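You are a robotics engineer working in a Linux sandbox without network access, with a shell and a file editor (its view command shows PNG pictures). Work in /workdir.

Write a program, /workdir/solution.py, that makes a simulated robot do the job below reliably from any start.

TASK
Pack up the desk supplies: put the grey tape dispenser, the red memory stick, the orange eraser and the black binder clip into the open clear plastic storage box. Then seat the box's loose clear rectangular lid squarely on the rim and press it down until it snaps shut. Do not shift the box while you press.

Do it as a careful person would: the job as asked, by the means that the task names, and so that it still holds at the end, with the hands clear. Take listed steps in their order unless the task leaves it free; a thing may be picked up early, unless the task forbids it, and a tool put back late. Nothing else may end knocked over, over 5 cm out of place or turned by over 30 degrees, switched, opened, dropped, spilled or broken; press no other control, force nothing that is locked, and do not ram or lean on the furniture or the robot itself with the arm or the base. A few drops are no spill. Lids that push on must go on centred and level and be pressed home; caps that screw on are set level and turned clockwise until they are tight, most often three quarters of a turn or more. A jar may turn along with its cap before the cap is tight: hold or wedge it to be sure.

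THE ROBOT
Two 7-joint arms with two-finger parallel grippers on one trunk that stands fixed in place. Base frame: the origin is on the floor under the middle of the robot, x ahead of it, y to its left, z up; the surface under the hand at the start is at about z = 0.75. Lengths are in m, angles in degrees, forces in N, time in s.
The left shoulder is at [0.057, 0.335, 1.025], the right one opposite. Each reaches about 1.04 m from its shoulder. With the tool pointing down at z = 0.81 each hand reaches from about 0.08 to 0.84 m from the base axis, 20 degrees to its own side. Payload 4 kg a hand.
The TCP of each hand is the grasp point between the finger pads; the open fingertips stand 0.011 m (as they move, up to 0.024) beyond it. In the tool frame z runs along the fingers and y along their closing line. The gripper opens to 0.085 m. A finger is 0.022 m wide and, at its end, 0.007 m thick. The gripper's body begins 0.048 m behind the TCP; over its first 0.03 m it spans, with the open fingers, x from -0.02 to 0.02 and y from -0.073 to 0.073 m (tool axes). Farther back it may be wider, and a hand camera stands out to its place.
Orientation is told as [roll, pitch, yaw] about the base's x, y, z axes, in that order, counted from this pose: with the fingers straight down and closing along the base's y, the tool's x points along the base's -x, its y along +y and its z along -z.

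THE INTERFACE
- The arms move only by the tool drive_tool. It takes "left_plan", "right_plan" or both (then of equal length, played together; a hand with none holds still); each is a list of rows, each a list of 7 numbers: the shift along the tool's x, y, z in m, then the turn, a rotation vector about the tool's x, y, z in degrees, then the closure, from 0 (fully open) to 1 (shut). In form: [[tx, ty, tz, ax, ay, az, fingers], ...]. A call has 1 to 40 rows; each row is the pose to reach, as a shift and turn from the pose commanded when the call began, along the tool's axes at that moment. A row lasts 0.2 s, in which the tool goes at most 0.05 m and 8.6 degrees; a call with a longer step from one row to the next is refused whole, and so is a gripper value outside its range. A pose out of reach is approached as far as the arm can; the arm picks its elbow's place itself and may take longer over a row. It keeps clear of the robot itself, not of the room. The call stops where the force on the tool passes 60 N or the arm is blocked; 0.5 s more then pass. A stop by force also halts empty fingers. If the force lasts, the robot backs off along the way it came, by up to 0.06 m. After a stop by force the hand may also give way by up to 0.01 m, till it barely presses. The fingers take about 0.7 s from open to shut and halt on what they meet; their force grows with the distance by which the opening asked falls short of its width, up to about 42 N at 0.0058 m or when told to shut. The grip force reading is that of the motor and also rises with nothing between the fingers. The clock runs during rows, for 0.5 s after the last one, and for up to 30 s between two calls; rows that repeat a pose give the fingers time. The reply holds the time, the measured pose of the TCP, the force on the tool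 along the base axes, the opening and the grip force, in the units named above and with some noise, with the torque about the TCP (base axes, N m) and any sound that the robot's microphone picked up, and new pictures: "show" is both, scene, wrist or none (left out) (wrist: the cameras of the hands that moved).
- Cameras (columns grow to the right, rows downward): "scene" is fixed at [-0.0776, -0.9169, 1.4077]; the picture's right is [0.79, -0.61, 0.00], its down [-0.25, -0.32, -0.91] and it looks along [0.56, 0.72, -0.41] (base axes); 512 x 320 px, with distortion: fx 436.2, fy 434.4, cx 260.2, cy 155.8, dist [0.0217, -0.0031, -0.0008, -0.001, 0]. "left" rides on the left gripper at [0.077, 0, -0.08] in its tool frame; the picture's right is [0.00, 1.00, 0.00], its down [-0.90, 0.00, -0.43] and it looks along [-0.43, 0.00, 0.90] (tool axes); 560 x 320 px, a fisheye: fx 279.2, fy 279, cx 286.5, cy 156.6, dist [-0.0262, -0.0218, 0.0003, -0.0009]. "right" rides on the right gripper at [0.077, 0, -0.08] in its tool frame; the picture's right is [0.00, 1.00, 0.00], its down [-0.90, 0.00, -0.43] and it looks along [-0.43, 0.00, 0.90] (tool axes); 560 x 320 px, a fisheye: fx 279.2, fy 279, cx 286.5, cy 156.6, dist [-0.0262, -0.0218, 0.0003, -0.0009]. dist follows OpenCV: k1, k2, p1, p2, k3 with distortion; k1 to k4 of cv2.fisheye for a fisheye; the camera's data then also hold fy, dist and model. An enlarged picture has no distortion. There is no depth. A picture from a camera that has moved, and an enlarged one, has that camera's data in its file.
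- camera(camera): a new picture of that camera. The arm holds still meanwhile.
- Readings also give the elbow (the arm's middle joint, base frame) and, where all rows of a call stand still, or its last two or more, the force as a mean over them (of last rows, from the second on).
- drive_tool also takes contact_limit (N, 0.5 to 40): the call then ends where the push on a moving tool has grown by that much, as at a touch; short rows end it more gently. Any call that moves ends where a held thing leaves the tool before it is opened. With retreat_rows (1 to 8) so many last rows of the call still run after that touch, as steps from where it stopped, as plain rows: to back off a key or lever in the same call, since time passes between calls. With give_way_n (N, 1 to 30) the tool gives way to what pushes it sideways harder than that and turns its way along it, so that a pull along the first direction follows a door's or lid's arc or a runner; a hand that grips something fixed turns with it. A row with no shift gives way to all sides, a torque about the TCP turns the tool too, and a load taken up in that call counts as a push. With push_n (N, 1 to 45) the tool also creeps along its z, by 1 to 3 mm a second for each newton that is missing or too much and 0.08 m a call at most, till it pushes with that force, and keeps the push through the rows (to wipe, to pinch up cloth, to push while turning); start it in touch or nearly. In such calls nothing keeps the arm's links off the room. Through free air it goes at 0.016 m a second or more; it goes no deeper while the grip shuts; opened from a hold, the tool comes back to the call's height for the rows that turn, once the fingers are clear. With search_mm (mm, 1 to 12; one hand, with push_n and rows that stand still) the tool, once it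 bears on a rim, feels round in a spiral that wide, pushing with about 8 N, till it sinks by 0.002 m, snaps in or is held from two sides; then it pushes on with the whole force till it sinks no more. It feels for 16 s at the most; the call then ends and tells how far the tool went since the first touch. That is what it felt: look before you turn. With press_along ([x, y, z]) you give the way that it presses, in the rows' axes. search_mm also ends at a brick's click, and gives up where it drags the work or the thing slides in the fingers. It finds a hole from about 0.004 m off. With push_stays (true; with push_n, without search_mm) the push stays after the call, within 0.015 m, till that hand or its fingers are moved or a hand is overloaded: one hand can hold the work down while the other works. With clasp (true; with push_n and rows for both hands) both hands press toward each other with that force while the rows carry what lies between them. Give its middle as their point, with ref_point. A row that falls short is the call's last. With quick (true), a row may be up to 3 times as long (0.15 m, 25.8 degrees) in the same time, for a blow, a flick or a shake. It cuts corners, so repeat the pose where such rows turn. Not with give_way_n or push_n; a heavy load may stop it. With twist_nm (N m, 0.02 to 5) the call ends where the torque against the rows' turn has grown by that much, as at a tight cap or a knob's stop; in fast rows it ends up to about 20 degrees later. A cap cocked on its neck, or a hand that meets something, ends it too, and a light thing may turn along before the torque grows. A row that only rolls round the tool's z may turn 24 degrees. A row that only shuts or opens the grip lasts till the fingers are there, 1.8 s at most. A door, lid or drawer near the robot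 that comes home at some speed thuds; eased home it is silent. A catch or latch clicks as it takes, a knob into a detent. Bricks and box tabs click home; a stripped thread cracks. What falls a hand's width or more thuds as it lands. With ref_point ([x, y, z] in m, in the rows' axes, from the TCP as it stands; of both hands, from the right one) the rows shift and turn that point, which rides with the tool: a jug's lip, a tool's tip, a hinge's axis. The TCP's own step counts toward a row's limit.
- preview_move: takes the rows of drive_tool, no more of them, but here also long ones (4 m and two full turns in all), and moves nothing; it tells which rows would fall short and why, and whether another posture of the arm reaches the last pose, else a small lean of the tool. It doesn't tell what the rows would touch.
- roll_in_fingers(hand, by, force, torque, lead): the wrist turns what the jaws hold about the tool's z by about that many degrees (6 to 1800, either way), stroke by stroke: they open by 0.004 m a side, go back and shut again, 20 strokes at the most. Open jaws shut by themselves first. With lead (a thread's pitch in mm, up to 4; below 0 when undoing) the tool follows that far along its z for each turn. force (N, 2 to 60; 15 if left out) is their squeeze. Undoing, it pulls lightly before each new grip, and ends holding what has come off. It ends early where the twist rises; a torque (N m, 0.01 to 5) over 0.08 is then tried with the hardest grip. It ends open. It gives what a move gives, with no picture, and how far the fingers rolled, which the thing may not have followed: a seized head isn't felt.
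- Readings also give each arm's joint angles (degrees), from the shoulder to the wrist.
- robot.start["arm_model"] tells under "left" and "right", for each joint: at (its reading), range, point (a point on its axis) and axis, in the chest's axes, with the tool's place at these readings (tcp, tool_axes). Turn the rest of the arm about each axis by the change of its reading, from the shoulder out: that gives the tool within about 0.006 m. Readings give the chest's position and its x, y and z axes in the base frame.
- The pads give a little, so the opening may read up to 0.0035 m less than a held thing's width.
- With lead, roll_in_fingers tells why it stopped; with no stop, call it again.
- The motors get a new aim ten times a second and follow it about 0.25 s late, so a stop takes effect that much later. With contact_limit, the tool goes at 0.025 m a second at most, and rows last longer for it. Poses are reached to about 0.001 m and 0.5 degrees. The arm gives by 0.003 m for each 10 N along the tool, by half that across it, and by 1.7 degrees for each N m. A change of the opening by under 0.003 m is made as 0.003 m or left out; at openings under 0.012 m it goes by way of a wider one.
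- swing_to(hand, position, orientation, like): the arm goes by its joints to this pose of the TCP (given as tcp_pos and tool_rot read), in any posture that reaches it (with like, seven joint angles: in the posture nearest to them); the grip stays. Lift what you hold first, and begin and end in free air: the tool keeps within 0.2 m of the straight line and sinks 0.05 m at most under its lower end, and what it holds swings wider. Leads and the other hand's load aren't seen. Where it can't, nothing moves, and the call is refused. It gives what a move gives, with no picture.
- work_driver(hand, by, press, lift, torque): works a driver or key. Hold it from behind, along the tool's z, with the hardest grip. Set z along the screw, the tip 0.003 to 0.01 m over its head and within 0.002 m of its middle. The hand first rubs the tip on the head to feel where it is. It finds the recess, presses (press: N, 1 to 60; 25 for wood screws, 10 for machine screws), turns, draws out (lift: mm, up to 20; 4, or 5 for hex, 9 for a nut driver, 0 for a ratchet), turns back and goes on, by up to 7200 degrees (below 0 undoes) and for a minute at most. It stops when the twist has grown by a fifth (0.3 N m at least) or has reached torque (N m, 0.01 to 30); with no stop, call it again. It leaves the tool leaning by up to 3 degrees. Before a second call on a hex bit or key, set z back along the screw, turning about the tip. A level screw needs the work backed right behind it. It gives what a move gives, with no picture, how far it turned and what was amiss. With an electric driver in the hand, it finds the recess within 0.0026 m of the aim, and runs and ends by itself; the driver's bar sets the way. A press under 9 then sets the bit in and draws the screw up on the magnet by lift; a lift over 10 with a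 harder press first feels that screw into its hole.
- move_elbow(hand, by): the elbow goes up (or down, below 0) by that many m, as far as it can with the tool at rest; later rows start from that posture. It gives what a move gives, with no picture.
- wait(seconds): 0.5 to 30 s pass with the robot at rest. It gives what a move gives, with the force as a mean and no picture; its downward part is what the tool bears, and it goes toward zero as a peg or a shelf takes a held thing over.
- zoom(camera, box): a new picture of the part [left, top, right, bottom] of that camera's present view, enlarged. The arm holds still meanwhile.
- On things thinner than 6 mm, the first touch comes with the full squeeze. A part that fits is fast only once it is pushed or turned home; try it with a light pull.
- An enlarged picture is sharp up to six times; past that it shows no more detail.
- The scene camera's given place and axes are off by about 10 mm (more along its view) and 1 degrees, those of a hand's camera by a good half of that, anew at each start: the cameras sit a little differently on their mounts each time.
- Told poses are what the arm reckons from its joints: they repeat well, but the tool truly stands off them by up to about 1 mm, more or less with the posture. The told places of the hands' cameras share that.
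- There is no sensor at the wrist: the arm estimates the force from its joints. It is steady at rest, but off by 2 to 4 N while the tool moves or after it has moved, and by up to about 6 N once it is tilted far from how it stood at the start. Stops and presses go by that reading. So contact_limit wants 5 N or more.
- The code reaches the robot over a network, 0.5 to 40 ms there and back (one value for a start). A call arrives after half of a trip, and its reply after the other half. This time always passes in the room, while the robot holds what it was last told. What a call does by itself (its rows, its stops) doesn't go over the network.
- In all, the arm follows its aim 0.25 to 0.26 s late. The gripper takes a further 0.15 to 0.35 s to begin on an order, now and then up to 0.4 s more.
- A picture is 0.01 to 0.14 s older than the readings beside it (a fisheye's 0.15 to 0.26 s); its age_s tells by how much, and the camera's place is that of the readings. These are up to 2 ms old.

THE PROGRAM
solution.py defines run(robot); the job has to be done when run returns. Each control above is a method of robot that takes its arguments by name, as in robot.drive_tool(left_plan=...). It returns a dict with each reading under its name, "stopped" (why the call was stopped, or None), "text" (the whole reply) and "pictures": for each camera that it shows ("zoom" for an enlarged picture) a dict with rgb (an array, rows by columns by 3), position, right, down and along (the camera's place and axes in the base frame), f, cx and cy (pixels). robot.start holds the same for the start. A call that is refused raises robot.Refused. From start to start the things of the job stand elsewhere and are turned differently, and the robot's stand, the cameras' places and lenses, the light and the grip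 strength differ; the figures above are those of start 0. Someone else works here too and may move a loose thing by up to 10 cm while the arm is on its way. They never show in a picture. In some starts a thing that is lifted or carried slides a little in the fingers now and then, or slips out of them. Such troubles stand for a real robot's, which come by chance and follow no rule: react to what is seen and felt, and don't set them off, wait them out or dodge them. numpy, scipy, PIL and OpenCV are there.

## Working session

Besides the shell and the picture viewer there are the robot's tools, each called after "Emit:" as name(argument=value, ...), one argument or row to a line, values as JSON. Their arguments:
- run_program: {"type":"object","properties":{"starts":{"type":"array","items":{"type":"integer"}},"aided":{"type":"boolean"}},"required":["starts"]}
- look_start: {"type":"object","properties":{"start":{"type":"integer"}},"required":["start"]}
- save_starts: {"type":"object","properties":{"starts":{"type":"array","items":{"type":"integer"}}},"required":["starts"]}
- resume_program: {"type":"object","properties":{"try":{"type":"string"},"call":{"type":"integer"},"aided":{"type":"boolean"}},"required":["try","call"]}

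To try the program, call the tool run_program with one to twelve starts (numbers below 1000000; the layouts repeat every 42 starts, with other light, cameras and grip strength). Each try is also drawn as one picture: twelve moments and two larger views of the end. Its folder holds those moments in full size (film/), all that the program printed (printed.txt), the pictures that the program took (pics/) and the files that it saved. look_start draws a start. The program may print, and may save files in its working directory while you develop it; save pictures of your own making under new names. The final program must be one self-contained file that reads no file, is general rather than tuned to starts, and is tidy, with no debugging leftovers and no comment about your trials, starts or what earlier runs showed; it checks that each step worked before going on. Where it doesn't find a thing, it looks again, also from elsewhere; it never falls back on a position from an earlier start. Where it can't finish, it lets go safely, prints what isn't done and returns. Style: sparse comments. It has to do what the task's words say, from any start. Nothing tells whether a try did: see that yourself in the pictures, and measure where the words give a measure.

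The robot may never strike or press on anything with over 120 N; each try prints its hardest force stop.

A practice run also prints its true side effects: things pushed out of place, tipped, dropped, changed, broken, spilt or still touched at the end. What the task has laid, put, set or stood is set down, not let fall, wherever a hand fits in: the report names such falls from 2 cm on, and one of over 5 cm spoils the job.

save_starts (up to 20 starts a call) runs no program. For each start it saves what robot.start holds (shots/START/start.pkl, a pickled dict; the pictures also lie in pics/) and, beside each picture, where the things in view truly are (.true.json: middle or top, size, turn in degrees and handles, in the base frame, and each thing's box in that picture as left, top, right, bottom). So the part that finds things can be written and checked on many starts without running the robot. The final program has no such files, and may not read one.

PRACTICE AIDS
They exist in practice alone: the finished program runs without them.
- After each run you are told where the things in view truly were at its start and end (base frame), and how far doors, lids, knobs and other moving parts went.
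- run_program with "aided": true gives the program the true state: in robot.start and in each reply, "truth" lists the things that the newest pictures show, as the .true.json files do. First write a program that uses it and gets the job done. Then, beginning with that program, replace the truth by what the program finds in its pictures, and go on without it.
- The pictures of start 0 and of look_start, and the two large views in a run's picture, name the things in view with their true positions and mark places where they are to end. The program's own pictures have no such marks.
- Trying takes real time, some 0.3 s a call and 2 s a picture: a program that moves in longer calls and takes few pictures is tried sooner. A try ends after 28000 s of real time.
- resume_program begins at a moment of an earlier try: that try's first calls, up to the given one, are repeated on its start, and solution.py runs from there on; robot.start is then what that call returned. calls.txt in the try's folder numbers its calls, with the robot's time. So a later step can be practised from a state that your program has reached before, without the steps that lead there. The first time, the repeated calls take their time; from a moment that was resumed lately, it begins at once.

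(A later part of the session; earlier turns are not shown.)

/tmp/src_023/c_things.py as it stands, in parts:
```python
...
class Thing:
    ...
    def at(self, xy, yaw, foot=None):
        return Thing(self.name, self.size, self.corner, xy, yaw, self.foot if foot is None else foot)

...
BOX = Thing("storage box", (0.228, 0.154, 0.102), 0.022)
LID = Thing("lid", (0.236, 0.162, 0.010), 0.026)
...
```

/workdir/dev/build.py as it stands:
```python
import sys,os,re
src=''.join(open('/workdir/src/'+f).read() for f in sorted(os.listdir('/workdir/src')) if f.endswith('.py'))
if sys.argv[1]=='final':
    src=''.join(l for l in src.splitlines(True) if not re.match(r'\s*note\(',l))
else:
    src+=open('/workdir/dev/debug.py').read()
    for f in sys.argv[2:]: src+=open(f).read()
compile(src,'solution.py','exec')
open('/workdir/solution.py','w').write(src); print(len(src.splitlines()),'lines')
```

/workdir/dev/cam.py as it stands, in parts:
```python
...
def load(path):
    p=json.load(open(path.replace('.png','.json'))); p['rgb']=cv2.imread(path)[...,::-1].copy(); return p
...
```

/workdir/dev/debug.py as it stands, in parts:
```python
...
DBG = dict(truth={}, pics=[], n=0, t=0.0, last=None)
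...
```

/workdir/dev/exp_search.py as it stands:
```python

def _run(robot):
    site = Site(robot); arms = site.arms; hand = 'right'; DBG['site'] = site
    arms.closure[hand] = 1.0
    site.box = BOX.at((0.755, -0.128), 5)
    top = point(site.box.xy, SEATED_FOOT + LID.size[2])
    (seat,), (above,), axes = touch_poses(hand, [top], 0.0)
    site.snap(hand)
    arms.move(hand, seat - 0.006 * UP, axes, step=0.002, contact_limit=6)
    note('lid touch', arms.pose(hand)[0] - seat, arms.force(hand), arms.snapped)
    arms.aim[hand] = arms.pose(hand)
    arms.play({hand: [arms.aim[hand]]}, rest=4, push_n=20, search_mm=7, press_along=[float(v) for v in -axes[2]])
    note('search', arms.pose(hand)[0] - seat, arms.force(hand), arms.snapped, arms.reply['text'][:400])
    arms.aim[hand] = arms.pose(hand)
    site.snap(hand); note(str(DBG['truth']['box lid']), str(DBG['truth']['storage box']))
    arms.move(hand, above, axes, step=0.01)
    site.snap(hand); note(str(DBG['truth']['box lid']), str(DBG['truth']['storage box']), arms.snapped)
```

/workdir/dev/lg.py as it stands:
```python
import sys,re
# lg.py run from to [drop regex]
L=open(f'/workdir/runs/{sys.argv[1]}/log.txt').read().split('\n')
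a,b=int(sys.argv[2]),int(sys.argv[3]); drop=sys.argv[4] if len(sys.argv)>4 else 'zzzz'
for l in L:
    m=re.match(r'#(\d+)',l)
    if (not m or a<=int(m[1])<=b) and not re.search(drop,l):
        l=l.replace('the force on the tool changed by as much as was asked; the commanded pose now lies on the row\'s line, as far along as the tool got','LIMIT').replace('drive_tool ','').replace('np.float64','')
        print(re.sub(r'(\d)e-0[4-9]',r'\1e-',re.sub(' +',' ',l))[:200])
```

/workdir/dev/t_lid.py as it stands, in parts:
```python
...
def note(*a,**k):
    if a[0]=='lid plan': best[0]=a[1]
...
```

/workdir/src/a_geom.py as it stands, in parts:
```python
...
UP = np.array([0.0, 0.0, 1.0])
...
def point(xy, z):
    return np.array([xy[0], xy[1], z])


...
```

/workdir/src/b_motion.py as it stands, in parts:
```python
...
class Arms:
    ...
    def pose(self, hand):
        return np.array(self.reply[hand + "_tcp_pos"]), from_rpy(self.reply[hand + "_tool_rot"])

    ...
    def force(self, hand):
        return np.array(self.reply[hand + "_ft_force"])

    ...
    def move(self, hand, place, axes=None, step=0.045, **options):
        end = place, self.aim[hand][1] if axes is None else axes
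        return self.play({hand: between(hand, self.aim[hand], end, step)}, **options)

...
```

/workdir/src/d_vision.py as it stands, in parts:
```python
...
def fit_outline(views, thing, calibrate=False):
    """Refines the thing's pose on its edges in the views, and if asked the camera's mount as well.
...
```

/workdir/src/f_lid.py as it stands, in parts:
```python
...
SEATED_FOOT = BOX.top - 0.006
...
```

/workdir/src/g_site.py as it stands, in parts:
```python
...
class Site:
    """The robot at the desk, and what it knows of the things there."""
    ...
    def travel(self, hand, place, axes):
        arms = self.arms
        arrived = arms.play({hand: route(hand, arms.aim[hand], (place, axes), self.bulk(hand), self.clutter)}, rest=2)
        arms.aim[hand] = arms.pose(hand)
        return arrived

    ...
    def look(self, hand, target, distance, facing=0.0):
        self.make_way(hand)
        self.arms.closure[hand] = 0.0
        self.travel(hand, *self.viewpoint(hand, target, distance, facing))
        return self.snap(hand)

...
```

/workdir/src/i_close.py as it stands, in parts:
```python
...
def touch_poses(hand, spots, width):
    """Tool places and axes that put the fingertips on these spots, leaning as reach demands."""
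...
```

View /workdir/viz/p.png

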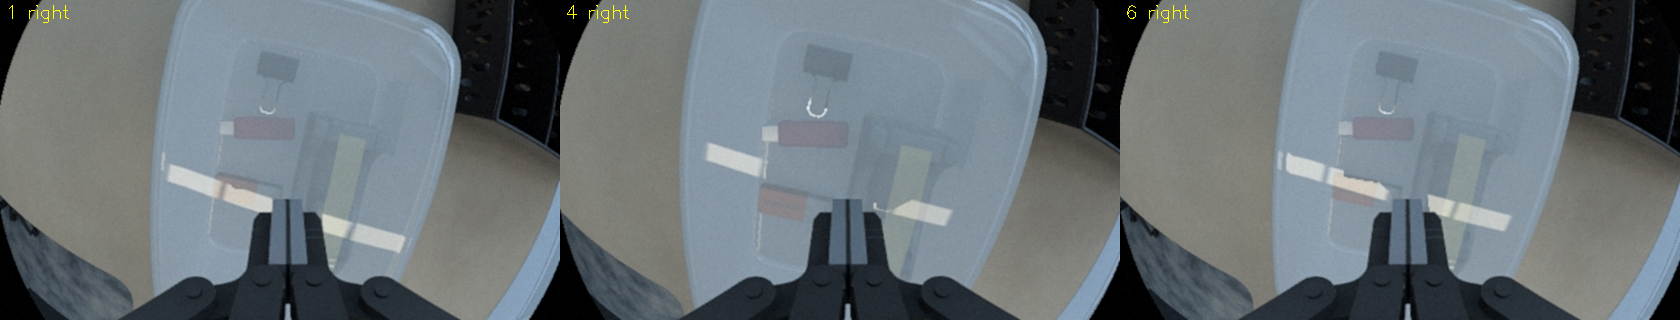

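```bash
cd /workdir; python - <<'E'
import pickle
D=pickle.load(open('/workdir/runs/025_start1/pics.pkl','rb')); m={k:[float(x) for x in v] for k,v in D['mounts'].items()}
open('/workdir/dev/exp_search.py','w').write('''

def _run(robot):
    site = Site(robot); arms = site.arms; hand = 'right'; DBG['site'] = site
    site.mounts = {k: np.array(v) for k, v in %r.items()}
    site.box = BOX.at((0.7553, -0.128), 4.94)
    top = point(site.box.xy, SEATED_FOOT + LID.size[2])
    (seat,), (above,), axes = touch_poses(hand, [top], 0.0)
    for shift in ((0, 0.003), (-0.003, 0), (0, -0.007), (0.002, 0), (-0.003, 0.005), None):
        v = site.look(hand, point(site.box.xy, site.box.top), 0.27)
        lid, q = fit_outline([v], LID.at(site.box.xy, site.box.yaw, SEATED_FOOT + 0.003))
        T = DBG['truth']
        note('seen', (lid.xy - site.box.xy) * 1000, lid.yaw - site.box.yaw, q, 'true', np.subtract(T['box lid']['centre'], T['storage box']['centre']) * 1000, T['box lid']['tilt'], T['storage box']['centre'])
        if shift is None: break
        arms.closure[hand] = 1.0
        site.travel(hand, above, axes)
        arms.move(hand, seat - 0.006 * UP, axes, step=0.002, contact_limit=6)
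        touch = arms.pose(hand)[0]
        note('lid touch', touch - seat, arms.force(hand), arms.snapped)
        arms.move(hand, touch - 0.001 * UP, step=0.002)
        arms.move(hand, touch - 0.001 * UP + (*shift, 0), step=0.001, rest=2)
        note('slid', arms.pose(hand)[0] - touch, arms.force(hand))
        arms.move(hand, arms.pose(hand)[0] + 0.02 * UP, step=0.01)
''' % m)
E
python dev/build.py dev dev/exp_search.py
```

```text
1538 lines
```

Emit:
resume_program(
  try="025_start1",
  call=170,
  aided=true,
)

```text
start 1: the program ran to its end; ended at 437 s after 37 calls; force stops 0; side effects: none; picture: runs/027_start1/film.png
truly, at the start (base frame, m): tape dispenser middle [0.558, -0.388, 0.786], turned -157.0 degrees; storage box middle [0.756, -0.127, 0.801], turned 5.0 degrees; memory stick middle [0.698, 0.229, 0.755], turned -164.0 degrees; eraser middle [0.727, -0.288, 0.756], turned 173.0 degrees; binder clip middle [0.732, 0.126, 0.758], turned 146.0 degrees
truly, at the end (base frame, m): tape dispenser middle [0.735, -0.167, 0.79], turned -175.0 degrees; storage box middle [0.756, -0.127, 0.801], turned 5.0 degrees; memory stick middle [0.779, -0.093, 0.759], turned 105.0 degrees; eraser middle [0.721, -0.1, 0.76], turned -85.0 degrees; binder clip middle [0.819, -0.096, 0.762], turned 92.0 degrees; box lid middle [0.759, -0.126, 0.853], turned 5.0 degrees; torn wrapper middle [1.016, -0.015, 0.757], its own corners [[0.978, -0.039, 0.751], [1.045, -0.04, 0.767], [1.054, 0.011, 0.753], [0.985, 0.013, 0.77]], 89% lying open
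truly, parts that move: stapler arm turns from -22 (shut) to 0 (open) degrees: -22 at the start, -22 to -22 on the way, -22 at the end
calls 37 pics 6 cpu 1
```

```bash
cd /workdir; ls; ls runs | tail -8; wc -l src/*; python dev/lg.py 027_start1 0 400 | tail -80
```

```text
dev
pics
runs
shots
solution.py
src
start0
viz
024_start0
025_start0
025_start1
025_start3
025_start4
025_start8
026_start1
027_start1
  100 src/a_geom.py
   85 src/b_motion.py
  109 src/c_things.py
  313 src/d_vision.py
  223 src/e_plan.py
   98 src/f_lid.py
  197 src/g_site.py
  171 src/h_pack.py
  143 src/i_close.py
   19 src/z_run.py
 1458 total
#2 t380 seen [1.12 0.167] 1.137 0.6727 true [3 2 55] 3 [0.756, -0.128, 0.801]
#4 t386 SAYS stopped in row 17 (right hand): LIMIT (r [0.761 -0.126 0.887] [-0.3 -0.1 1.4] [9 60 -24 42 22 69 -9])
#4 t386 lid touch [-0.000191 7.24e- 0.00504] [-0.3 -0.1 1.4] False
#6 t389 slid [-0.0001 0.0026 -0.0003] [0.5 -0.6 2.7]
#9 t391 seen [0.706 2.44] 0.3049 0.7364 true [2 3 55] 3 [0.756, -0.127, 0.801]
#11 t397 SAYS stopped in row 17 (right hand): LIMIT (r [0.761 -0.126 0.887] [0.2 1.4 1.7] [10 60 -22 42 21 69 -8])
#11 t397 lid touch [0.000509 0.000372 0.00504] [0.2 1.4 1.7] False
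#13 t398 TRUE box lid [0.756, -0.124, 0.855] 6 tilt 3 [0.844, 0.865]
#13 t400 slid [-0.0034 -0.0002 -0.0017] [0.9 1.1 1.4]
#16 t402 seen [-0.575 2.92] 0.7136 0.7636 true [0 3 54] 3 [0.756, -0.127, 0.801]
#18 t408 SAYS stopped in row 18 (right hand): LIMIT (r [0.761 -0.127 0.886] [-0.2 0.6 0.7] [10 60 -20 42 19 69 -7])
#18 t408 lid touch [0.000209 -0.000228 0.00394] [-0.2 0.6 0.7] False
#20 t409 TRUE box lid [0.757, -0.127, 0.854] 5 tilt 2 [0.845, 0.862]
#20 t411 slid [-0.0002 -0.007 -0.0017] [-0.3 0.9 1.6]
#23 t414 seen [-0.813 0.619] 0.7231 0.8909 true [1 1 53] 2 [0.756, -0.128, 0.801]
#25 t420 SAYS stopped in row 18 (right hand): LIMIT (r [0.761 -0.127 0.884] [1 -0.2 1.3] [10 59 -19 43 18 68 -7])
#25 t420 lid touch [0.000609 -0.000228 0.00214] [1 -0.2 1.3] False
#27 t422 slid [0.001 0 -0.0005] [0 0 2.8]
#30 t425 seen [1.57 0.673] 0.7809 0.8455 true [3 0 52] 2 [0.756, -0.127, 0.801]
#32 t431 SAYS stopped in row 18 (right hand): LIMIT (r [0.761 -0.127 0.884] [0 0.2 1.3] [11 59 -17 42 16 68 -6])
#32 t431 lid touch [0.000109 -0.000128 0.00194] [0 0.2 1.3] False
#34 t434 slid [-0.0034 0.0051 -0.0001] [0.9 -0.7 2.1]
#37 t437 seen [1.4 1.74] 0.4021 0.8455 true [3 1 52] 2 [0.756, -0.127, 0.801]
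```

```bash
cd /workdir; cat src/a_geom.py src/b_motion.py src/c_things.py
```

```text
"""Packs four desk supplies into the storage box and snaps its lid shut."""
from collections import namedtuple
from itertools import product

import cv2
import numpy as np
from scipy import ndimage
from scipy.optimize import least_squares
from scipy.spatial.transform import Rotation

DESK = 0.750
UP = np.array([0.0, 0.0, 1.0])
DOWN_POSE = np.diag([-1.0, 1.0, -1.0])
HANDS = ("left", "right")
SIDE = {"left": 1, "right": -1}
SHOULDER = {"left": np.array([0.057, 0.335, 1.025]), "right": np.array([0.057, -0.335, 1.025])}
UPPER_ARM, FOREARM, HAND_LENGTH = 0.421, 0.314, 0.310
CAMERA_AT = np.array([0.077, 0.0, -0.08])
CAMERA_PITCH = 25.5
READY_JOINTS = (0, 20, 0, 70, 0, 60, 0)
FULL_OPENING, PAD_HALF_WIDTH = 0.085, 0.011


# ---------------------------------------------------------------- geometry

def wrap(angle, period=360):
    return (angle + period / 2) % period - period / 2


def turn(vector):
    return Rotation.from_rotvec(vector, degrees=True).as_matrix()


def turn_z(angle):
    return turn(np.multiply.outer(angle, UP))


def heading(angle):
    a = np.radians(angle)
    return np.stack([np.cos(a), np.sin(a), np.zeros_like(a)], -1)


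def bearing(vector):
    return np.degrees(np.arctan2(vector[..., 1], vector[..., 0]))


def point(xy, z):
    return np.array([xy[0], xy[1], z])


def leaning(lean, toward):
    """The turn that swings downward fingers by `lean` toward the bearing `toward`."""
    return turn(-np.asarray(lean)[..., None] * heading(np.asarray(toward) + 90.0))


def attitude(facing, lean=0.0, toward=0.0):
    """Tool axes with the camera on the side `facing` and the fingers leaning."""
    return leaning(lean, toward) @ turn_z(np.asarray(facing) + 180.0) @ DOWN_POSE


def from_rpy(rpy):
    return Rotation.from_euler("xyz", rpy, degrees=True).as_matrix() @ DOWN_POSE


def to_rpy(axes):
    return Rotation.from_matrix(axes @ DOWN_POSE).as_euler("xyz", degrees=True)


def tilt_and_facing(hand, place, axes):
    """Splits tool axes into a tilt vector and a facing unwrapped about the arm's bearing."""
    normal = np.cross(-UP, axes[:, 2])
    sine = np.linalg.norm(normal)
    tilt = normal / max(sine, 1e-9) * np.degrees(np.arctan2(sine, -axes[2, 2]))
    arm = bearing(place - HAND_LENGTH * axes[:, 2] - SHOULDER[hand])
    return tilt, arm + wrap(bearing(turn(-tilt) @ axes[:, 0]) - arm)


def reach_margin(hand, place, axes, stretch=0.715):
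    """How comfortably (m, below 0: not at all) the arm takes these poses with its elbow up."""
    fingers = axes[..., 2]
    wrist = place - HAND_LENGTH * fingers - SHOULDER[hand]
    span = np.linalg.norm(wrist, axis=-1)
    along = wrist / span[..., None]
    rise = UP - along * along[..., 2:]
    rise /= np.linalg.norm(rise, axis=-1, keepdims=True)
    cosine = np.clip((UPPER_ARM ** 2 + span ** 2 - FOREARM ** 2) / (2 * UPPER_ARM * span), -1, 1)[..., None]
    forearm = wrist - UPPER_ARM * (cosine * along + np.sqrt(1 - cosine ** 2) * rise)
    forearm /= np.linalg.norm(forearm, axis=-1, keepdims=True)

    def angle(a, b):
        size = np.linalg.norm(a, axis=-1) * np.linalg.norm(b, axis=-1) + 1e-9
        return np.degrees(np.arccos(np.clip((a * b).sum(-1) / size, -1, 1)))

    hinge = np.cross(forearm, fingers)
    bend = angle(forearm, fingers)
    twist = angle(hinge, np.cross(UP, along))
    roll = angle(hinge, -axes[..., 1])
    slack = np.minimum.reduce([bend - 15, 108 - bend, 115 - twist, 148 - roll])
    return np.minimum.reduce([stretch - span, span - 0.33, slack * 0.002])



# ---------------------------------------------------------------- arms

def between(hand, start, end, step=0.045, spin=8.0, rows=None):
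    """Evenly spaced poses up to `end`; the turn never goes round behind the wrist."""
    (tilt0, facing0), (tilt1, facing1) = tilt_and_facing(hand, *start), tilt_and_facing(hand, *end)
    sweep = np.hypot(np.linalg.norm(tilt1 - tilt0), facing1 - facing0) * 1.1
    rows = rows or int(max(np.linalg.norm(end[0] - start[0]) / step, sweep / spin)) + 1
    t = np.arange(1, rows + 1)[:, None] / rows
    axes = turn(tilt0 + (tilt1 - tilt0) * t) @ attitude(facing0 + (facing1 - facing0) * t[:, 0])
    return list(zip(start[0] + (end[0] - start[0]) * t, axes))


class Arms:
    """Cartesian moves in the base frame on top of the robot's relative rows."""

    def __init__(self, robot):
        self.robot = robot
        self.reply = robot.start
        self.closure = {hand: 0.0 for hand in HANDS}
        self.aim = {hand: self.pose(hand) for hand in HANDS}
        self.snapped = self.lost = False

    def pose(self, hand):
        return np.array(self.reply[hand + "_tcp_pos"]), from_rpy(self.reply[hand + "_tool_rot"])

    def width(self, hand):
        return self.reply[hand + "_width"]

    def force(self, hand):
        return np.array(self.reply[hand + "_ft_force"])

    def holds(self, hand):
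        return not self.lost and self.width(hand) > (1 - self.closure[hand]) * FULL_OPENING + 0.002

    def rows(self, hand, poses):
        start, start_axes = self.aim[hand]
        return [[*map(float, start_axes.T @ (place - start)),
                 *map(float, Rotation.from_matrix(start_axes.T @ axes).as_rotvec(degrees=True)),
                 float(self.closure[hand])] for place, axes in poses]

    def order(self, control, **arguments):
        """Calls a control; False if the robot refused, stopped or fell short."""
        try:
            self.reply = control(**arguments)
        except self.robot.Refused as refusal:
            print("Refused:", refusal)
            return False
        self.snapped |= "snap" in self.reply["text"]
        self.lost |= "left the tool" in self.reply["text"]
        return not self.reply["stopped"] and "out of reach" not in self.reply["text"]

    def play(self, paths, rest=0, **options):
        """Plays the hands' paths together; False if they didn't get to the end."""
        paths = {hand: poses + poses[-1:] * rest for hand, poses in paths.items()}
        count = len(next(iter(paths.values())))
        size = 40 if count <= 40 else 30
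        for first in range(0, count, size):
            parts = {hand: poses[first:first + size] for hand, poses in paths.items()}
            plans = {hand + "_plan": self.rows(hand, poses) for hand, poses in parts.items()}
            halted = not self.order(self.robot.drive_tool, **plans, **options)
            for hand, poses in parts.items():
                self.aim[hand] = self.pose(hand) if halted else poses[-1]
            if halted:
                return False
        return True

    def move(self, hand, place, axes=None, step=0.045, **options):
        end = place, self.aim[hand][1] if axes is None else axes
        return self.play({hand: between(hand, self.aim[hand], end, step)}, **options)

    def move_both(self, poses, step=0.045, **options):
        rows = max(len(between(hand, self.aim[hand], pose, step)) for hand, pose in poses.items())
        return self.play({hand: between(hand, self.aim[hand], pose, rows=rows) for hand, pose in poses.items()}, **options)

    def set_fingers(self, hand, width):
        self.closure[hand] = 1 - width / FULL_OPENING
        self.play({hand: [self.aim[hand]]}, rest=1)

    def swing(self, hand, place, axes):
        arrived = self.order(self.robot.swing_to, hand=hand, position=[float(v) for v in place],
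                             orientation=[float(v) for v in to_rpy(axes)], like=list(READY_JOINTS))
        self.aim[hand] = self.pose(hand)
        return arrived

# ---------------------------------------------------------------- things and the hand's shape

class Thing:
    """A rounded block standing on a level surface; `yaw` is the bearing of its length."""

    def __init__(self, name, size, corner=0.0, xy=(0.0, 0.0), yaw=0.0, foot=DESK):
        self.name, self.size, self.corner = name, np.array(size), corner
        self.xy, self.yaw, self.foot = np.array(xy[:2], float), float(yaw), foot

    def at(self, xy, yaw, foot=None):
        return Thing(self.name, self.size, self.corner, xy, yaw, self.foot if foot is None else foot)

    @property
    def top(self):
        return self.foot + self.size[2]

    @property
    def centre(self):
        return point(self.xy, self.foot + self.size[2] / 2)

    def outside(self, points):
        """Signed distance from the footprint."""
        c, s = np.cos(np.radians(self.yaw)).item(), np.sin(np.radians(self.yaw)).item()
        x, y = points[..., 0] - float(self.xy[0]), points[..., 1] - float(self.xy[1])
        u = abs(c * x + s * y) - float(self.size[0] / 2 - self.corner)
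        v = abs(c * y - s * x) - float(self.size[1] / 2 - self.corner)
        return np.sqrt(np.maximum(u, 0) ** 2 + np.maximum(v, 0) ** 2) + np.minimum(np.maximum(u, v), 0) - self.corner

    def gap(self, points):
        return np.maximum(self.outside(points), points[..., 2] - float(self.top))

    def outline(self, spacing):
        """Points round the footprint, from its middle and unturned, with their outward normals."""
        half = self.size[:2] / 2 - self.corner
        points, normals = [], []
        for side in range(4):
            normal, along = heading(90.0 * side), heading(90.0 * side + 90)
            out, run = half[side % 2], half[1 - side % 2]
            for t in np.linspace(-run, run, int(2 * run / spacing) + 2):
                points.append((out + self.corner) * normal + t * along)
                normals.append(normal)
            for angle in np.linspace(0, 90, int(1.57 * self.corner / spacing) + 2)[1:-1]:
                normals.append(heading(90.0 * side + angle))
                points.append(out * normal + run * along + self.corner * normals[-1])
        return np.array(points), np.array(normals)

    def shell(self, spacing=0.02):
        ring = self.outline(spacing)[0]
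        return np.vstack([ring - UP * self.size[2] / 2, ring + UP * self.size[2] / 2])


BOX = Thing("storage box", (0.228, 0.154, 0.102), 0.022)
LID = Thing("lid", (0.236, 0.162, 0.010), 0.026)
TAPE = Thing("tape dispenser", (0.150, 0.058, 0.072), 0.004)
STICK = Thing("memory stick", (0.065, 0.019, 0.011))
ERASER = Thing("eraser", (0.062, 0.022, 0.012))
CLIP = Thing("binder clip", (0.053, 0.032, 0.017))
BOX_WALL, BOX_TAPER, BOX_FLOOR = 0.003, 0.005, DESK + 0.004


def blocks(item):
    """The item's shape; the dispenser is a low base with a cutter, a hump and a roll on it."""
    if item.name != TAPE.name:
        return [item]
    return [Thing(item.name, size, 0.003, item.centre + ahead * heading(item.yaw), item.yaw, item.foot)
            for ahead, size in ((0.0, (0.150, 0.058, 0.037)), (-0.063, (0.024, 0.058, 0.060)),
                                (0.034, (0.056, 0.058, 0.054)), (-0.004, (0.130, 0.022, 0.072)))]


def finger_angle(width):
    return np.arccos((width / 2 - 0.0057) / 0.0575) - 0.8716


def fingertip(width):
    """How far the fingertips stand beyond the TCP."""
    angle = finger_angle(width)
    return 0.037 * np.sin(angle) + 0.044 * np.cos(angle) - 0.033


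def hand_parts(width):
    """The gripper's fingers, links and camera as convex point sets in the tool frame."""
    angle, tip, pad = finger_angle(width), fingertip(width), width / 2
    knee = (pad + 0.0255, tip - 0.051)
    crank = (0.0306 + 0.0315 * np.cos(angle) + 0.0038 * np.sin(angle),
             0.0315 * np.sin(angle) - 0.0038 * np.cos(angle) - 0.0835)
    chains = [[(0.011, pad, tip - 0.037), (0.011, pad, tip), (0.011, pad + 0.007, tip), (0.009, pad + 0.0135, tip - 0.009),
               (0.011, pad + 0.0135, tip - 0.037)],
              [(0.0195, pad + 0.006, tip - 0.039), (0.015, knee[0] + 0.005, knee[1] + 0.005), (0.015, knee[0] + 0.0065, knee[1]),
               (0.015, crank[0] + 0.0065, crank[1]), (0.015, crank[0] + 0.004, crank[1] - 0.006), (0.02, 0.03, -0.092),
               (0.02, 0.015, -0.075), (0.0195, pad, tip - 0.045)]]
    parts = []
    for chain in np.array(chains[0]), np.array(chains[1]):
        edge = np.vstack([np.linspace(a, b, int(np.linalg.norm(b - a) / 0.011) + 1, endpoint=False)
                          for a, b in zip(chain, np.roll(chain, -1, 0))])
        parts += [np.vstack([edge * (1, side, 1), edge * (-1, side, 1)]) for side in (1, -1)]
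    for xs, ys, zs in (((-0.02, 0.02), (-0.03, 0, 0.03), (-0.049, -0.06, -0.072)),
                       ((0.064, 0.081, 0.098), (-0.014, 0.014), (-0.084, -0.1, -0.116)),
                       ((-0.054, -0.04), (-0.015, 0.015), (-0.085, -0.103, -0.121)),
                       ((0.045, 0.079), (-0.046, 0, 0.046), (-0.137, -0.168))):
        parts.append(np.array([(x, y, z) for x in xs for y in ys for z in zs]))
    rings = ((0.03, -0.083), (0.0375, -0.095), (0.0375, -0.11), (0.0375, -0.125), (0.046, -0.14), (0.046, -0.17))
    parts.append(np.vstack([radius * heading(np.arange(0.0, 360, 30)) + UP * z for radius, z in rings]))
    return parts


def hand_points(width):
    return np.vstack(hand_parts(width))
```

```bash
cd /workdir; cat src/d_vision.py
```

```text
# ---------------------------------------------------------------- seeing

class View:
    """A hand camera's picture; `mount` (shift, then turn) corrects the camera's told place."""

    def __init__(self, picture, mount, hidden=()):
        self.picture, self.mount = picture, np.array(mount)
        self.told_axes = np.array([picture["right"], picture["down"], picture["along"]], float).T
        self.told_place = np.array(picture["position"], float)
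        self.focal = np.array([picture["f"], picture.get("fy", picture["f"])])
        self.middle = np.array([picture["cx"], picture["cy"]])
        self.angles = np.linspace(0, 1.25, 2000)
        self.radii = self.angles * (1 + sum(k * self.angles ** (2 * i + 2) for i, k in enumerate(picture["dist"])))
        rgb = np.asarray(picture["rgb"])
        rows, columns = np.indices(rgb.shape[:2])
        blind = (np.hypot(columns - self.middle[0], rows - self.middle[1]) > 0.93 * self.focal[0]).astype(np.uint8)
        for part in hidden:
            ahead = part[(part - self.told_place) @ self.told_axes[:, 2] > 0.02]
            if len(ahead) > 2:
                cv2.fillConvexPoly(blind, cv2.convexHull(self.project(ahead).astype(np.int32)), 1)
        margin = 9 if self.mount.any() else 31
        blind = cv2.dilate(blind, np.ones((margin, margin), np.uint8)) > 0
        self.colour = np.log(rgb.astype(np.float32) + 6)
        self.colour -= self.desk_colour(self.colour[~blind])
        self.colour[blind] = np.nan

    @staticmethod
    def desk_colour(pixels):
        light = pixels[pixels[:, 1] > np.percentile(pixels[:, 1], 80) - 0.5]
        warmth = light[:, 0] - light[:, 2]
        low, high = np.percentile(warmth, (45, 90))
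        return np.median(light[(warmth >= low) & (warmth <= high)], 0)

    def camera(self, mount=None):
        mount = self.mount if mount is None else mount
        return self.told_place + self.told_axes @ mount[:3], self.told_axes @ turn(mount[3:])

    def project(self, points):
        place, axes = self.camera()
        local = (points - place) @ axes
        off = np.hypot(local[..., 0], local[..., 1]) + 1e-12
        radius = np.interp(np.arctan2(off, local[..., 2]), self.angles, self.radii, right=3.0)
        return local[..., :2] * (radius / off)[..., None] * self.focal + self.middle

    def on_level(self, pixels, z, mount=None):
        place, axes = self.camera(mount)
        flat = (pixels - self.middle) / self.focal
        radius = np.linalg.norm(flat, axis=-1, keepdims=True) + 1e-12
        angle = np.interp(radius, self.radii, self.angles)
        rays = np.concatenate([flat / radius * np.sin(angle), np.cos(angle)], -1) @ axes.T
        return place + rays * ((z - place[2]) / rays[..., 2])[..., None]

    def sample(self, points):
        """Log colours relative to the desk's at a 2-d array of points; NaN where nothing is seen."""
        pixels = self.project(points).astype(np.float32)
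        return cv2.remap(self.colour, pixels, None, cv2.INTER_LINEAR, borderValue=(np.nan,) * 3)


def grid(centre, half, step, z, yaw=0.0):
    """Points on a level, indexed [along the yaw, across it]."""
    u, v = (np.arange(-round(h / step), round(h / step) + 1) * step for h in np.broadcast_to(half, 2))
    return point(centre, z) + u[:, None, None] * heading(yaw) + v[None, :, None] * heading(yaw + 90.0)


def plastic(colour):
    """Rises where the bluish clear plastic covers what lies behind it."""
    return colour[..., 2] - 0.5 * colour[..., 0]


def search_outline(view, shape, centre, half, step=0.005):
    """The pose within `half` of `centre` at which the shape's outline stands out most."""
    border = int(0.16 / step)
    levels = [grid(centre, np.add(half, border * step), step, z) for z in (shape.top, shape.foot)]
    images = [plastic(view.sample(level)) for level in levels]
    inner = levels[0][border:-border, border:-border]
    to_camera = (view.camera()[0] - inner).astype(np.float32)

    def shifted(image, offset):
        i, j = border + np.rint(offset[:2] / step).astype(int)
        return image[i:i + inner.shape[0], j:j + inner.shape[1]]

    best, found = -1.0, None
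    for yaw in range(0, 180, 3):
        points, normals = (part @ turn_z(float(yaw)).T for part in shape.outline(0.022))
        score = np.zeros(inner.shape[:2], np.float32)
        for spot, normal in zip(points, normals):
            steps = [shifted(image, spot - (0.006 + inset) * normal) - shifted(image, spot + (0.006 - inset) * normal)
                     for image, inset in zip(images, (0.0, BOX_TAPER * (shape.name == BOX.name)))]
            beyond = to_camera @ normal.astype(np.float32) > spot @ normal
            score += np.nan_to_num(np.clip(np.where(beyond, steps[1], steps[0]), -0.04, 0.08))
        if score.max() > best:
            best, found = score.max(), shape.at(inner.reshape(-1, 3)[score.argmax()], yaw)
    return found


def outline_edges(view, thing, reach):
    """Pixels and heights of the edge found within `reach` of the thing's outline, and how many were sought."""
    points, normals = (part @ turn_z(thing.yaw).T for part in thing.outline(0.007))
    points += point(thing.xy, thing.top)
    count = len(points)
    beyond = ((view.camera()[0] - points) * normals).sum(1) > -0.005
    if thing.name == BOX.name:
        points, normals = points[~beyond], normals[~beyond]
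    else:
        points[:, 2] -= np.where(beyond, thing.size[2], 0.001)
    pixel = (view.camera()[0][2] - thing.top) / view.focal[0]
    offsets = np.arange(-reach - 3 * pixel, reach + 3 * pixel, pixel / 3)
    lines = points[:, None] + offsets[:, None] * normals[:, None]
    tangents = np.cross(UP, normals)[:, None]
    profiles = np.mean([plastic(view.sample(lines + t * tangents)) for t in np.linspace(-0.003, 0.003, 5)], 0)
    slopes = -ndimage.gaussian_filter1d(profiles, 3.0, axis=1, order=1, mode="nearest", truncate=3.0)[:, 8:-8] * 7.5
    seen = np.isfinite(slopes).all(1)
    slopes, points, normals = slopes[seen], points[seen], normals[seen]
    peak = slopes.argmax(1)
    inner = np.clip(peak, 1, slopes.shape[1] - 2)
    before, top, after = (slopes[np.arange(len(peak)), inner + k] for k in (-1, 0, 1))
    clear = (peak == inner) & (top > 0.025)
    shift = offsets[8 + inner] + pixel / 3 * 0.5 * (after - before) / np.maximum(2 * top - before - after, 1e-9)
    edge = (points + shift[:, None] * normals)[clear]
    return view.project(edge), edge[:, 2], count


def fit_outline(views, thing, calibrate=False):
    """Refines the thing's pose on its edges in the views, and if asked the camera's mount as well.

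    Returns the thing and the share of its outline that was found where it should be."""
    swell = 0.0
    for reach in (0.016, 0.008, 0.004, 0.003):
        edges = [outline_edges(view, thing, reach) for view in views]
        if sum(len(heights) for _, heights, _ in edges) < 20:
            return thing, 0.0
        mount = views[0].mount

        def misfit(values):
            trial = thing.at(values[:2] / 1000, values[2])
            trial_mount = np.append(values[4:7] / 1000, values[7:]) if calibrate else None
            gaps = [trial.outside(view.on_level(pixels, heights, trial_mount)) * 1000 - values[3]
                    for view, (pixels, heights, _) in zip(views, edges)]
            return np.concatenate(gaps + [values[3:] * (0.5, 0.1, 0.1, 0.1, 1, 1, 1)[:len(values) - 3]])

        start = [*thing.xy * 1000, thing.yaw, swell] + ([*mount[:3] * 1000, *mount[3:]] if calibrate else [])
        fit = least_squares(misfit, start, loss="cauchy", f_scale=reach * 150, x_scale="jac", max_nfev=30)
        thing, swell = thing.at(fit.x[:2] / 1000, fit.x[2]), fit.x[3]
        for view in views if calibrate else ():
            view.mount = np.append(fit.x[4:7] / 1000, fit.x[7:])
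    return thing, float((abs(fit.fun) < 1.0).sum() / sum(count for _, _, count in edges))


def redness(colour):
    return colour[..., 0] - colour[..., 1]


def yellowness(colour):
    return colour[..., 1] - colour[..., 2]


def desk_like(colour):
    return (abs(redness(colour)) < 0.12) & (abs(yellowness(colour) + 0.01) < 0.12) & (colour[..., 1] > -0.65)


def patch_masks(kind, colour, step):
    """Masks that may hold the small item's telling patch of colour."""
    red, yellow, light = redness(colour), yellowness(colour), colour[..., 1]
    if kind.name == STICK.name:
        return [(red > level) & (yellow < 0.08) for level in (0.5, 0.32)]
    if kind.name == ERASER.name:
        return [(red > level) & (yellow > 0.1) for level in (0.33, 0.22)]
    around = cv2.morphologyEx(np.nan_to_num(light, nan=-3), cv2.MORPH_CLOSE, np.ones((int(0.045 / step),) * 2, np.uint8))
    return [(light < around - level) & (red < 0.2) for level in (0.95, 0.75, 0.55)]


# The patch at each small item's rear end: its longer and shorter side, and the height it is seen at.
PATCH = {STICK.name: (0.051, 0.019, 0.009), ERASER.name: (0.038, 0.022, 0.010), CLIP.name: (0.032, 0.020, 0.012)}


def find_patches(view, kind, centre, half, step):
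    length, width, height = PATCH[kind.name]
    crosswise = kind.name == CLIP.name
    level = grid(centre, half, step, DESK + height)
    colour = cv2.GaussianBlur(view.sample(level), None, 0.0008 / step)
    unseen, on_desk = np.isnan(colour[..., 0]), desk_like(colour)
    for mask in patch_masks(kind, colour, step):
        mask = cv2.morphologyEx(mask.astype(np.uint8), cv2.MORPH_CLOSE, np.ones((3, 3), np.uint8))
        for contour in cv2.findContours(mask, cv2.RETR_EXTERNAL, cv2.CHAIN_APPROX_NONE)[0]:
            if not 0.3 < cv2.contourArea(contour) * step ** 2 / (length * width) < 2.6:
                continue
            blob = cv2.drawContours(np.zeros_like(mask), [contour], 0, 1, -1)
            spots = level[blob > 0][:, :2]
            spread, directions = np.linalg.eigh(np.cov(spots.T))
            sizes = np.sqrt(12 * spread[::-1])
            ring = cv2.dilate(blob, np.ones((2 * int(0.012 / step) + 1,) * 2, np.uint8)) > blob
            badness = (2 * abs(np.log(sizes[0] / length)) + 0.8 * abs(np.log(sizes[1] / width))
                       + 2 * abs(1 - len(spots) * step ** 2 / sizes.prod()) + 2 * unseen[ring].mean())
            if crosswise:
                inside = colour[blob > 0]
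                badness += (1.5 * max(0.0, 0.8 - on_desk[ring].mean()) + 5 * max(0.0, np.median(redness(inside)) + 0.02)
                            + 2 * max(0.0, np.median(inside[:, 1]) + 0.8))
            if badness < 1:
                xy, yaw, own = spots.mean(0), bearing(directions[:, 1 - crosswise]), sizes[1] if crosswise else length + 0.001
                yaw += 180 * (end_detail(view, xy, yaw + 180, own) > end_detail(view, xy, yaw, own))
                rear = xy - own / 2 * heading(yaw)[:2]
                if crosswise:
                    rear, yaw, contrast = fit_clip_back(view, rear, yaw)
                    badness = 0.6 * badness + max(0.0, 0.9 - contrast)
                yield kind.at(rear + kind.size[0] / 2 * heading(yaw)[:2], yaw, DESK), badness


def fit_clip_back(view, rear, yaw):
    """The nearby pose in which the edges of the clip's back are sharpest; a gleam on its top doesn't upset them."""
    half = CLIP.size[1] / 2
    edges = np.array([(0, y, 0, -1, 0, 0) for y in np.linspace(0.002 - half, half - 0.002, 10)]
                     + [(x, side * half, 0, 0, side, 0) for x in np.linspace(0.002, 0.013, 4) for side in (1, -1)])
    centres = grid(rear, 0.007, 0.001, DESK + 0.014).reshape(-1, 1, 3)
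    inset = 2 * (view.camera()[0][2] - DESK) / view.focal[0]
    fits = []
    for angle in yaw + np.arange(-36.0, 37.0, 2.0):
        outer, inner = (view.sample(centres + (edges[:, :3] + k * edges[:, 3:]) @ turn_z(angle).T)[..., 1] for k in (inset, -inset))
        contrast = np.tanh(np.nan_to_num(outer - inner) / 0.6).mean(1)
        fits.append((centres[contrast.argmax(), 0, :2], angle, contrast.max()))
    return max(fits, key=lambda fit: fit[2])


def end_detail(view, xy, yaw, length):
    """How much fine detail (a plug, a bare end, handles) lies just beyond one end of a patch."""
    beyond = grid(xy + (length / 2 + 0.009) * heading(yaw)[:2], (0.004, 0.016), 0.001, DESK + 0.007, yaw)
    return np.sort(np.nan_to_num(abs(np.diff(view.sample(beyond)[..., 1].mean(0), 2))))[-8:].mean()


def find_dispenser(view, centre, half, step, yaws):
    """The best match of a yellow strip of tape in a bluish grey frame."""
    level = grid(centre, np.add(half, 0.08), step, DESK + 0.058)
    colour = view.sample(level)
    yellow = np.nan_to_num(np.clip(yellowness(colour), -0.2, 0.28) * (redness(colour) < 0.15))
    window = grid((0, 0), 0.085, step, 0.0)
    matches = []
    for yaw in yaws:
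        body, strip = (Thing("", size, yaw=yaw).outside(window) for size in ((0.142, 0.055, 0), (0.120, 0.019, 0)))
        strip, frame, beyond = (cv2.filter2D(yellow, -1, (part / part.sum()).astype(np.float32), borderType=cv2.BORDER_CONSTANT)
                                for part in (strip < 0, (body < 0) & (strip > 0.003), (body > 0) & (body < 0.008)))
        match = np.minimum((strip - 1.3 * frame + 0.3 * beyond) / 0.38, strip / 0.16)
        matches.append((TAPE.at(level.reshape(-1, 3)[match.argmax()], yaw), 1.8 * max(0.0, 1 - match.max()), match.max()))
    return max(matches, key=lambda found: found[2])[:2]


def find_item(view, kind, centre, half, step):
    """Sightings of the item within `half` of `centre`, each with how badly it matches (0 to 1), best first."""
    if kind.name == TAPE.name:
        item, _ = find_dispenser(view, centre, half, 0.003, np.arange(0.0, 180, 6))
        item, badness = find_dispenser(view, item.xy, 0.01, step, item.yaw + np.arange(-5.0, 5.1, 1))
        light = np.nan_to_num(view.sample(grid(item.xy, (0.04, 0.02), 0.002, DESK + 0.048, item.yaw))[..., 1], nan=-0.7)
        beside_strip = light[:, [0, 1, 2, -3, -2, -1]]
        to_dark_hub = item.yaw + 180 * (beside_strip[:11].mean() < beside_strip[-11:].mean())
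        found = [(item.at(item.xy + 0.004 * heading(to_dark_hub)[:2], to_dark_hub), badness)]
    else:
        found = find_patches(view, kind, centre, half, step)
    return sorted((sighting for sighting in found if sighting[1] < 1), key=lambda sighting: sighting[1])


def find_front_edge(view):
    """How far ahead the desk begins on the robot's left."""
    level = grid((0.5, 0.28), (0.14, 0.2), 0.004, DESK)
    warm = view.sample(level)[..., 0]
    steps = np.nan_to_num(np.clip(warm[4:] - warm[:-4], -0.3, 0.3)).sum(1)
    return level[2 + abs(steps).argmax(), 0, 0]


class Clutter(Thing):
    """Other things on the desk, as a map of the distance to them."""

    STEP = 0.004

    def __init__(self, level, mask, height):
        super().__init__("clutter", (0.0, 0.0, height), xy=level[0, 0])
        self.distance = np.ones(mask.shape, np.float32)
        if mask.any():
            self.distance[:] = (ndimage.distance_transform_edt(~mask) - ndimage.distance_transform_edt(mask)) * self.STEP

    def outside(self, points):
        i, j = (np.clip(((points[..., k] - float(self.xy[k])) / self.STEP + 0.5).astype(int), 0, self.distance.shape[k] - 1)
                for k in (0, 1))
        return self.distance[i, j]


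def without_specks(mask, size):
    return cv2.morphologyEx(mask.astype(np.uint8), cv2.MORPH_OPEN, np.ones((size, size), np.uint8))


def find_tall_clutter(view, front_edge):
    """Large dark things such as a file rack, which is low at its front and tall behind."""
    level = grid((0.75, -0.1), (0.45, 0.7), Clutter.STEP, DESK)
    dark = (view.sample(level)[..., 1] < -1.0) & (level[..., 0] > front_edge + 0.05)
    dark = without_specks(cv2.morphologyEx(without_specks(dark, 3), cv2.MORPH_CLOSE, np.ones((3, 3), np.uint8)), 13)
    mask = np.zeros_like(dark)
    for contour in cv2.findContours(dark, cv2.RETR_EXTERNAL, cv2.CHAIN_APPROX_NONE)[0]:
        if cv2.contourArea(contour) * Clutter.STEP ** 2 > 0.01:
            cv2.fillConvexPoly(mask, cv2.convexHull(contour), 1)
    depth = level[..., 0] - level[..., 0][mask > 0].min(initial=9.0)
    return [Clutter(level, mask > 0, 0.102), Clutter(level, (mask > 0) & (depth > 0.11), 0.29)]


def find_low_clutter(view, front_edge, lid, known):
    """Whatever else lies on the lid's side of the desk."""
    level = grid((0.7, 0.25), (0.45, 0.65), Clutter.STEP, DESK)
    colour = view.sample(level)
    mask = (yellowness(colour) < -0.13) | (colour[..., 1] < -0.7)
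    mask &= (level[..., 0] > front_edge + 0.015) & (level[..., 1] > lid.xy[1])
    camera = view.camera()[0]
    for thing in known:
        for z in thing.foot, thing.top:
            mask &= thing.outside(camera + (level - camera) * (camera[2] - z) / (camera[2] - DESK)) > 0.02
    return Clutter(level, without_specks(mask, 3) > 0, 0.09)
```

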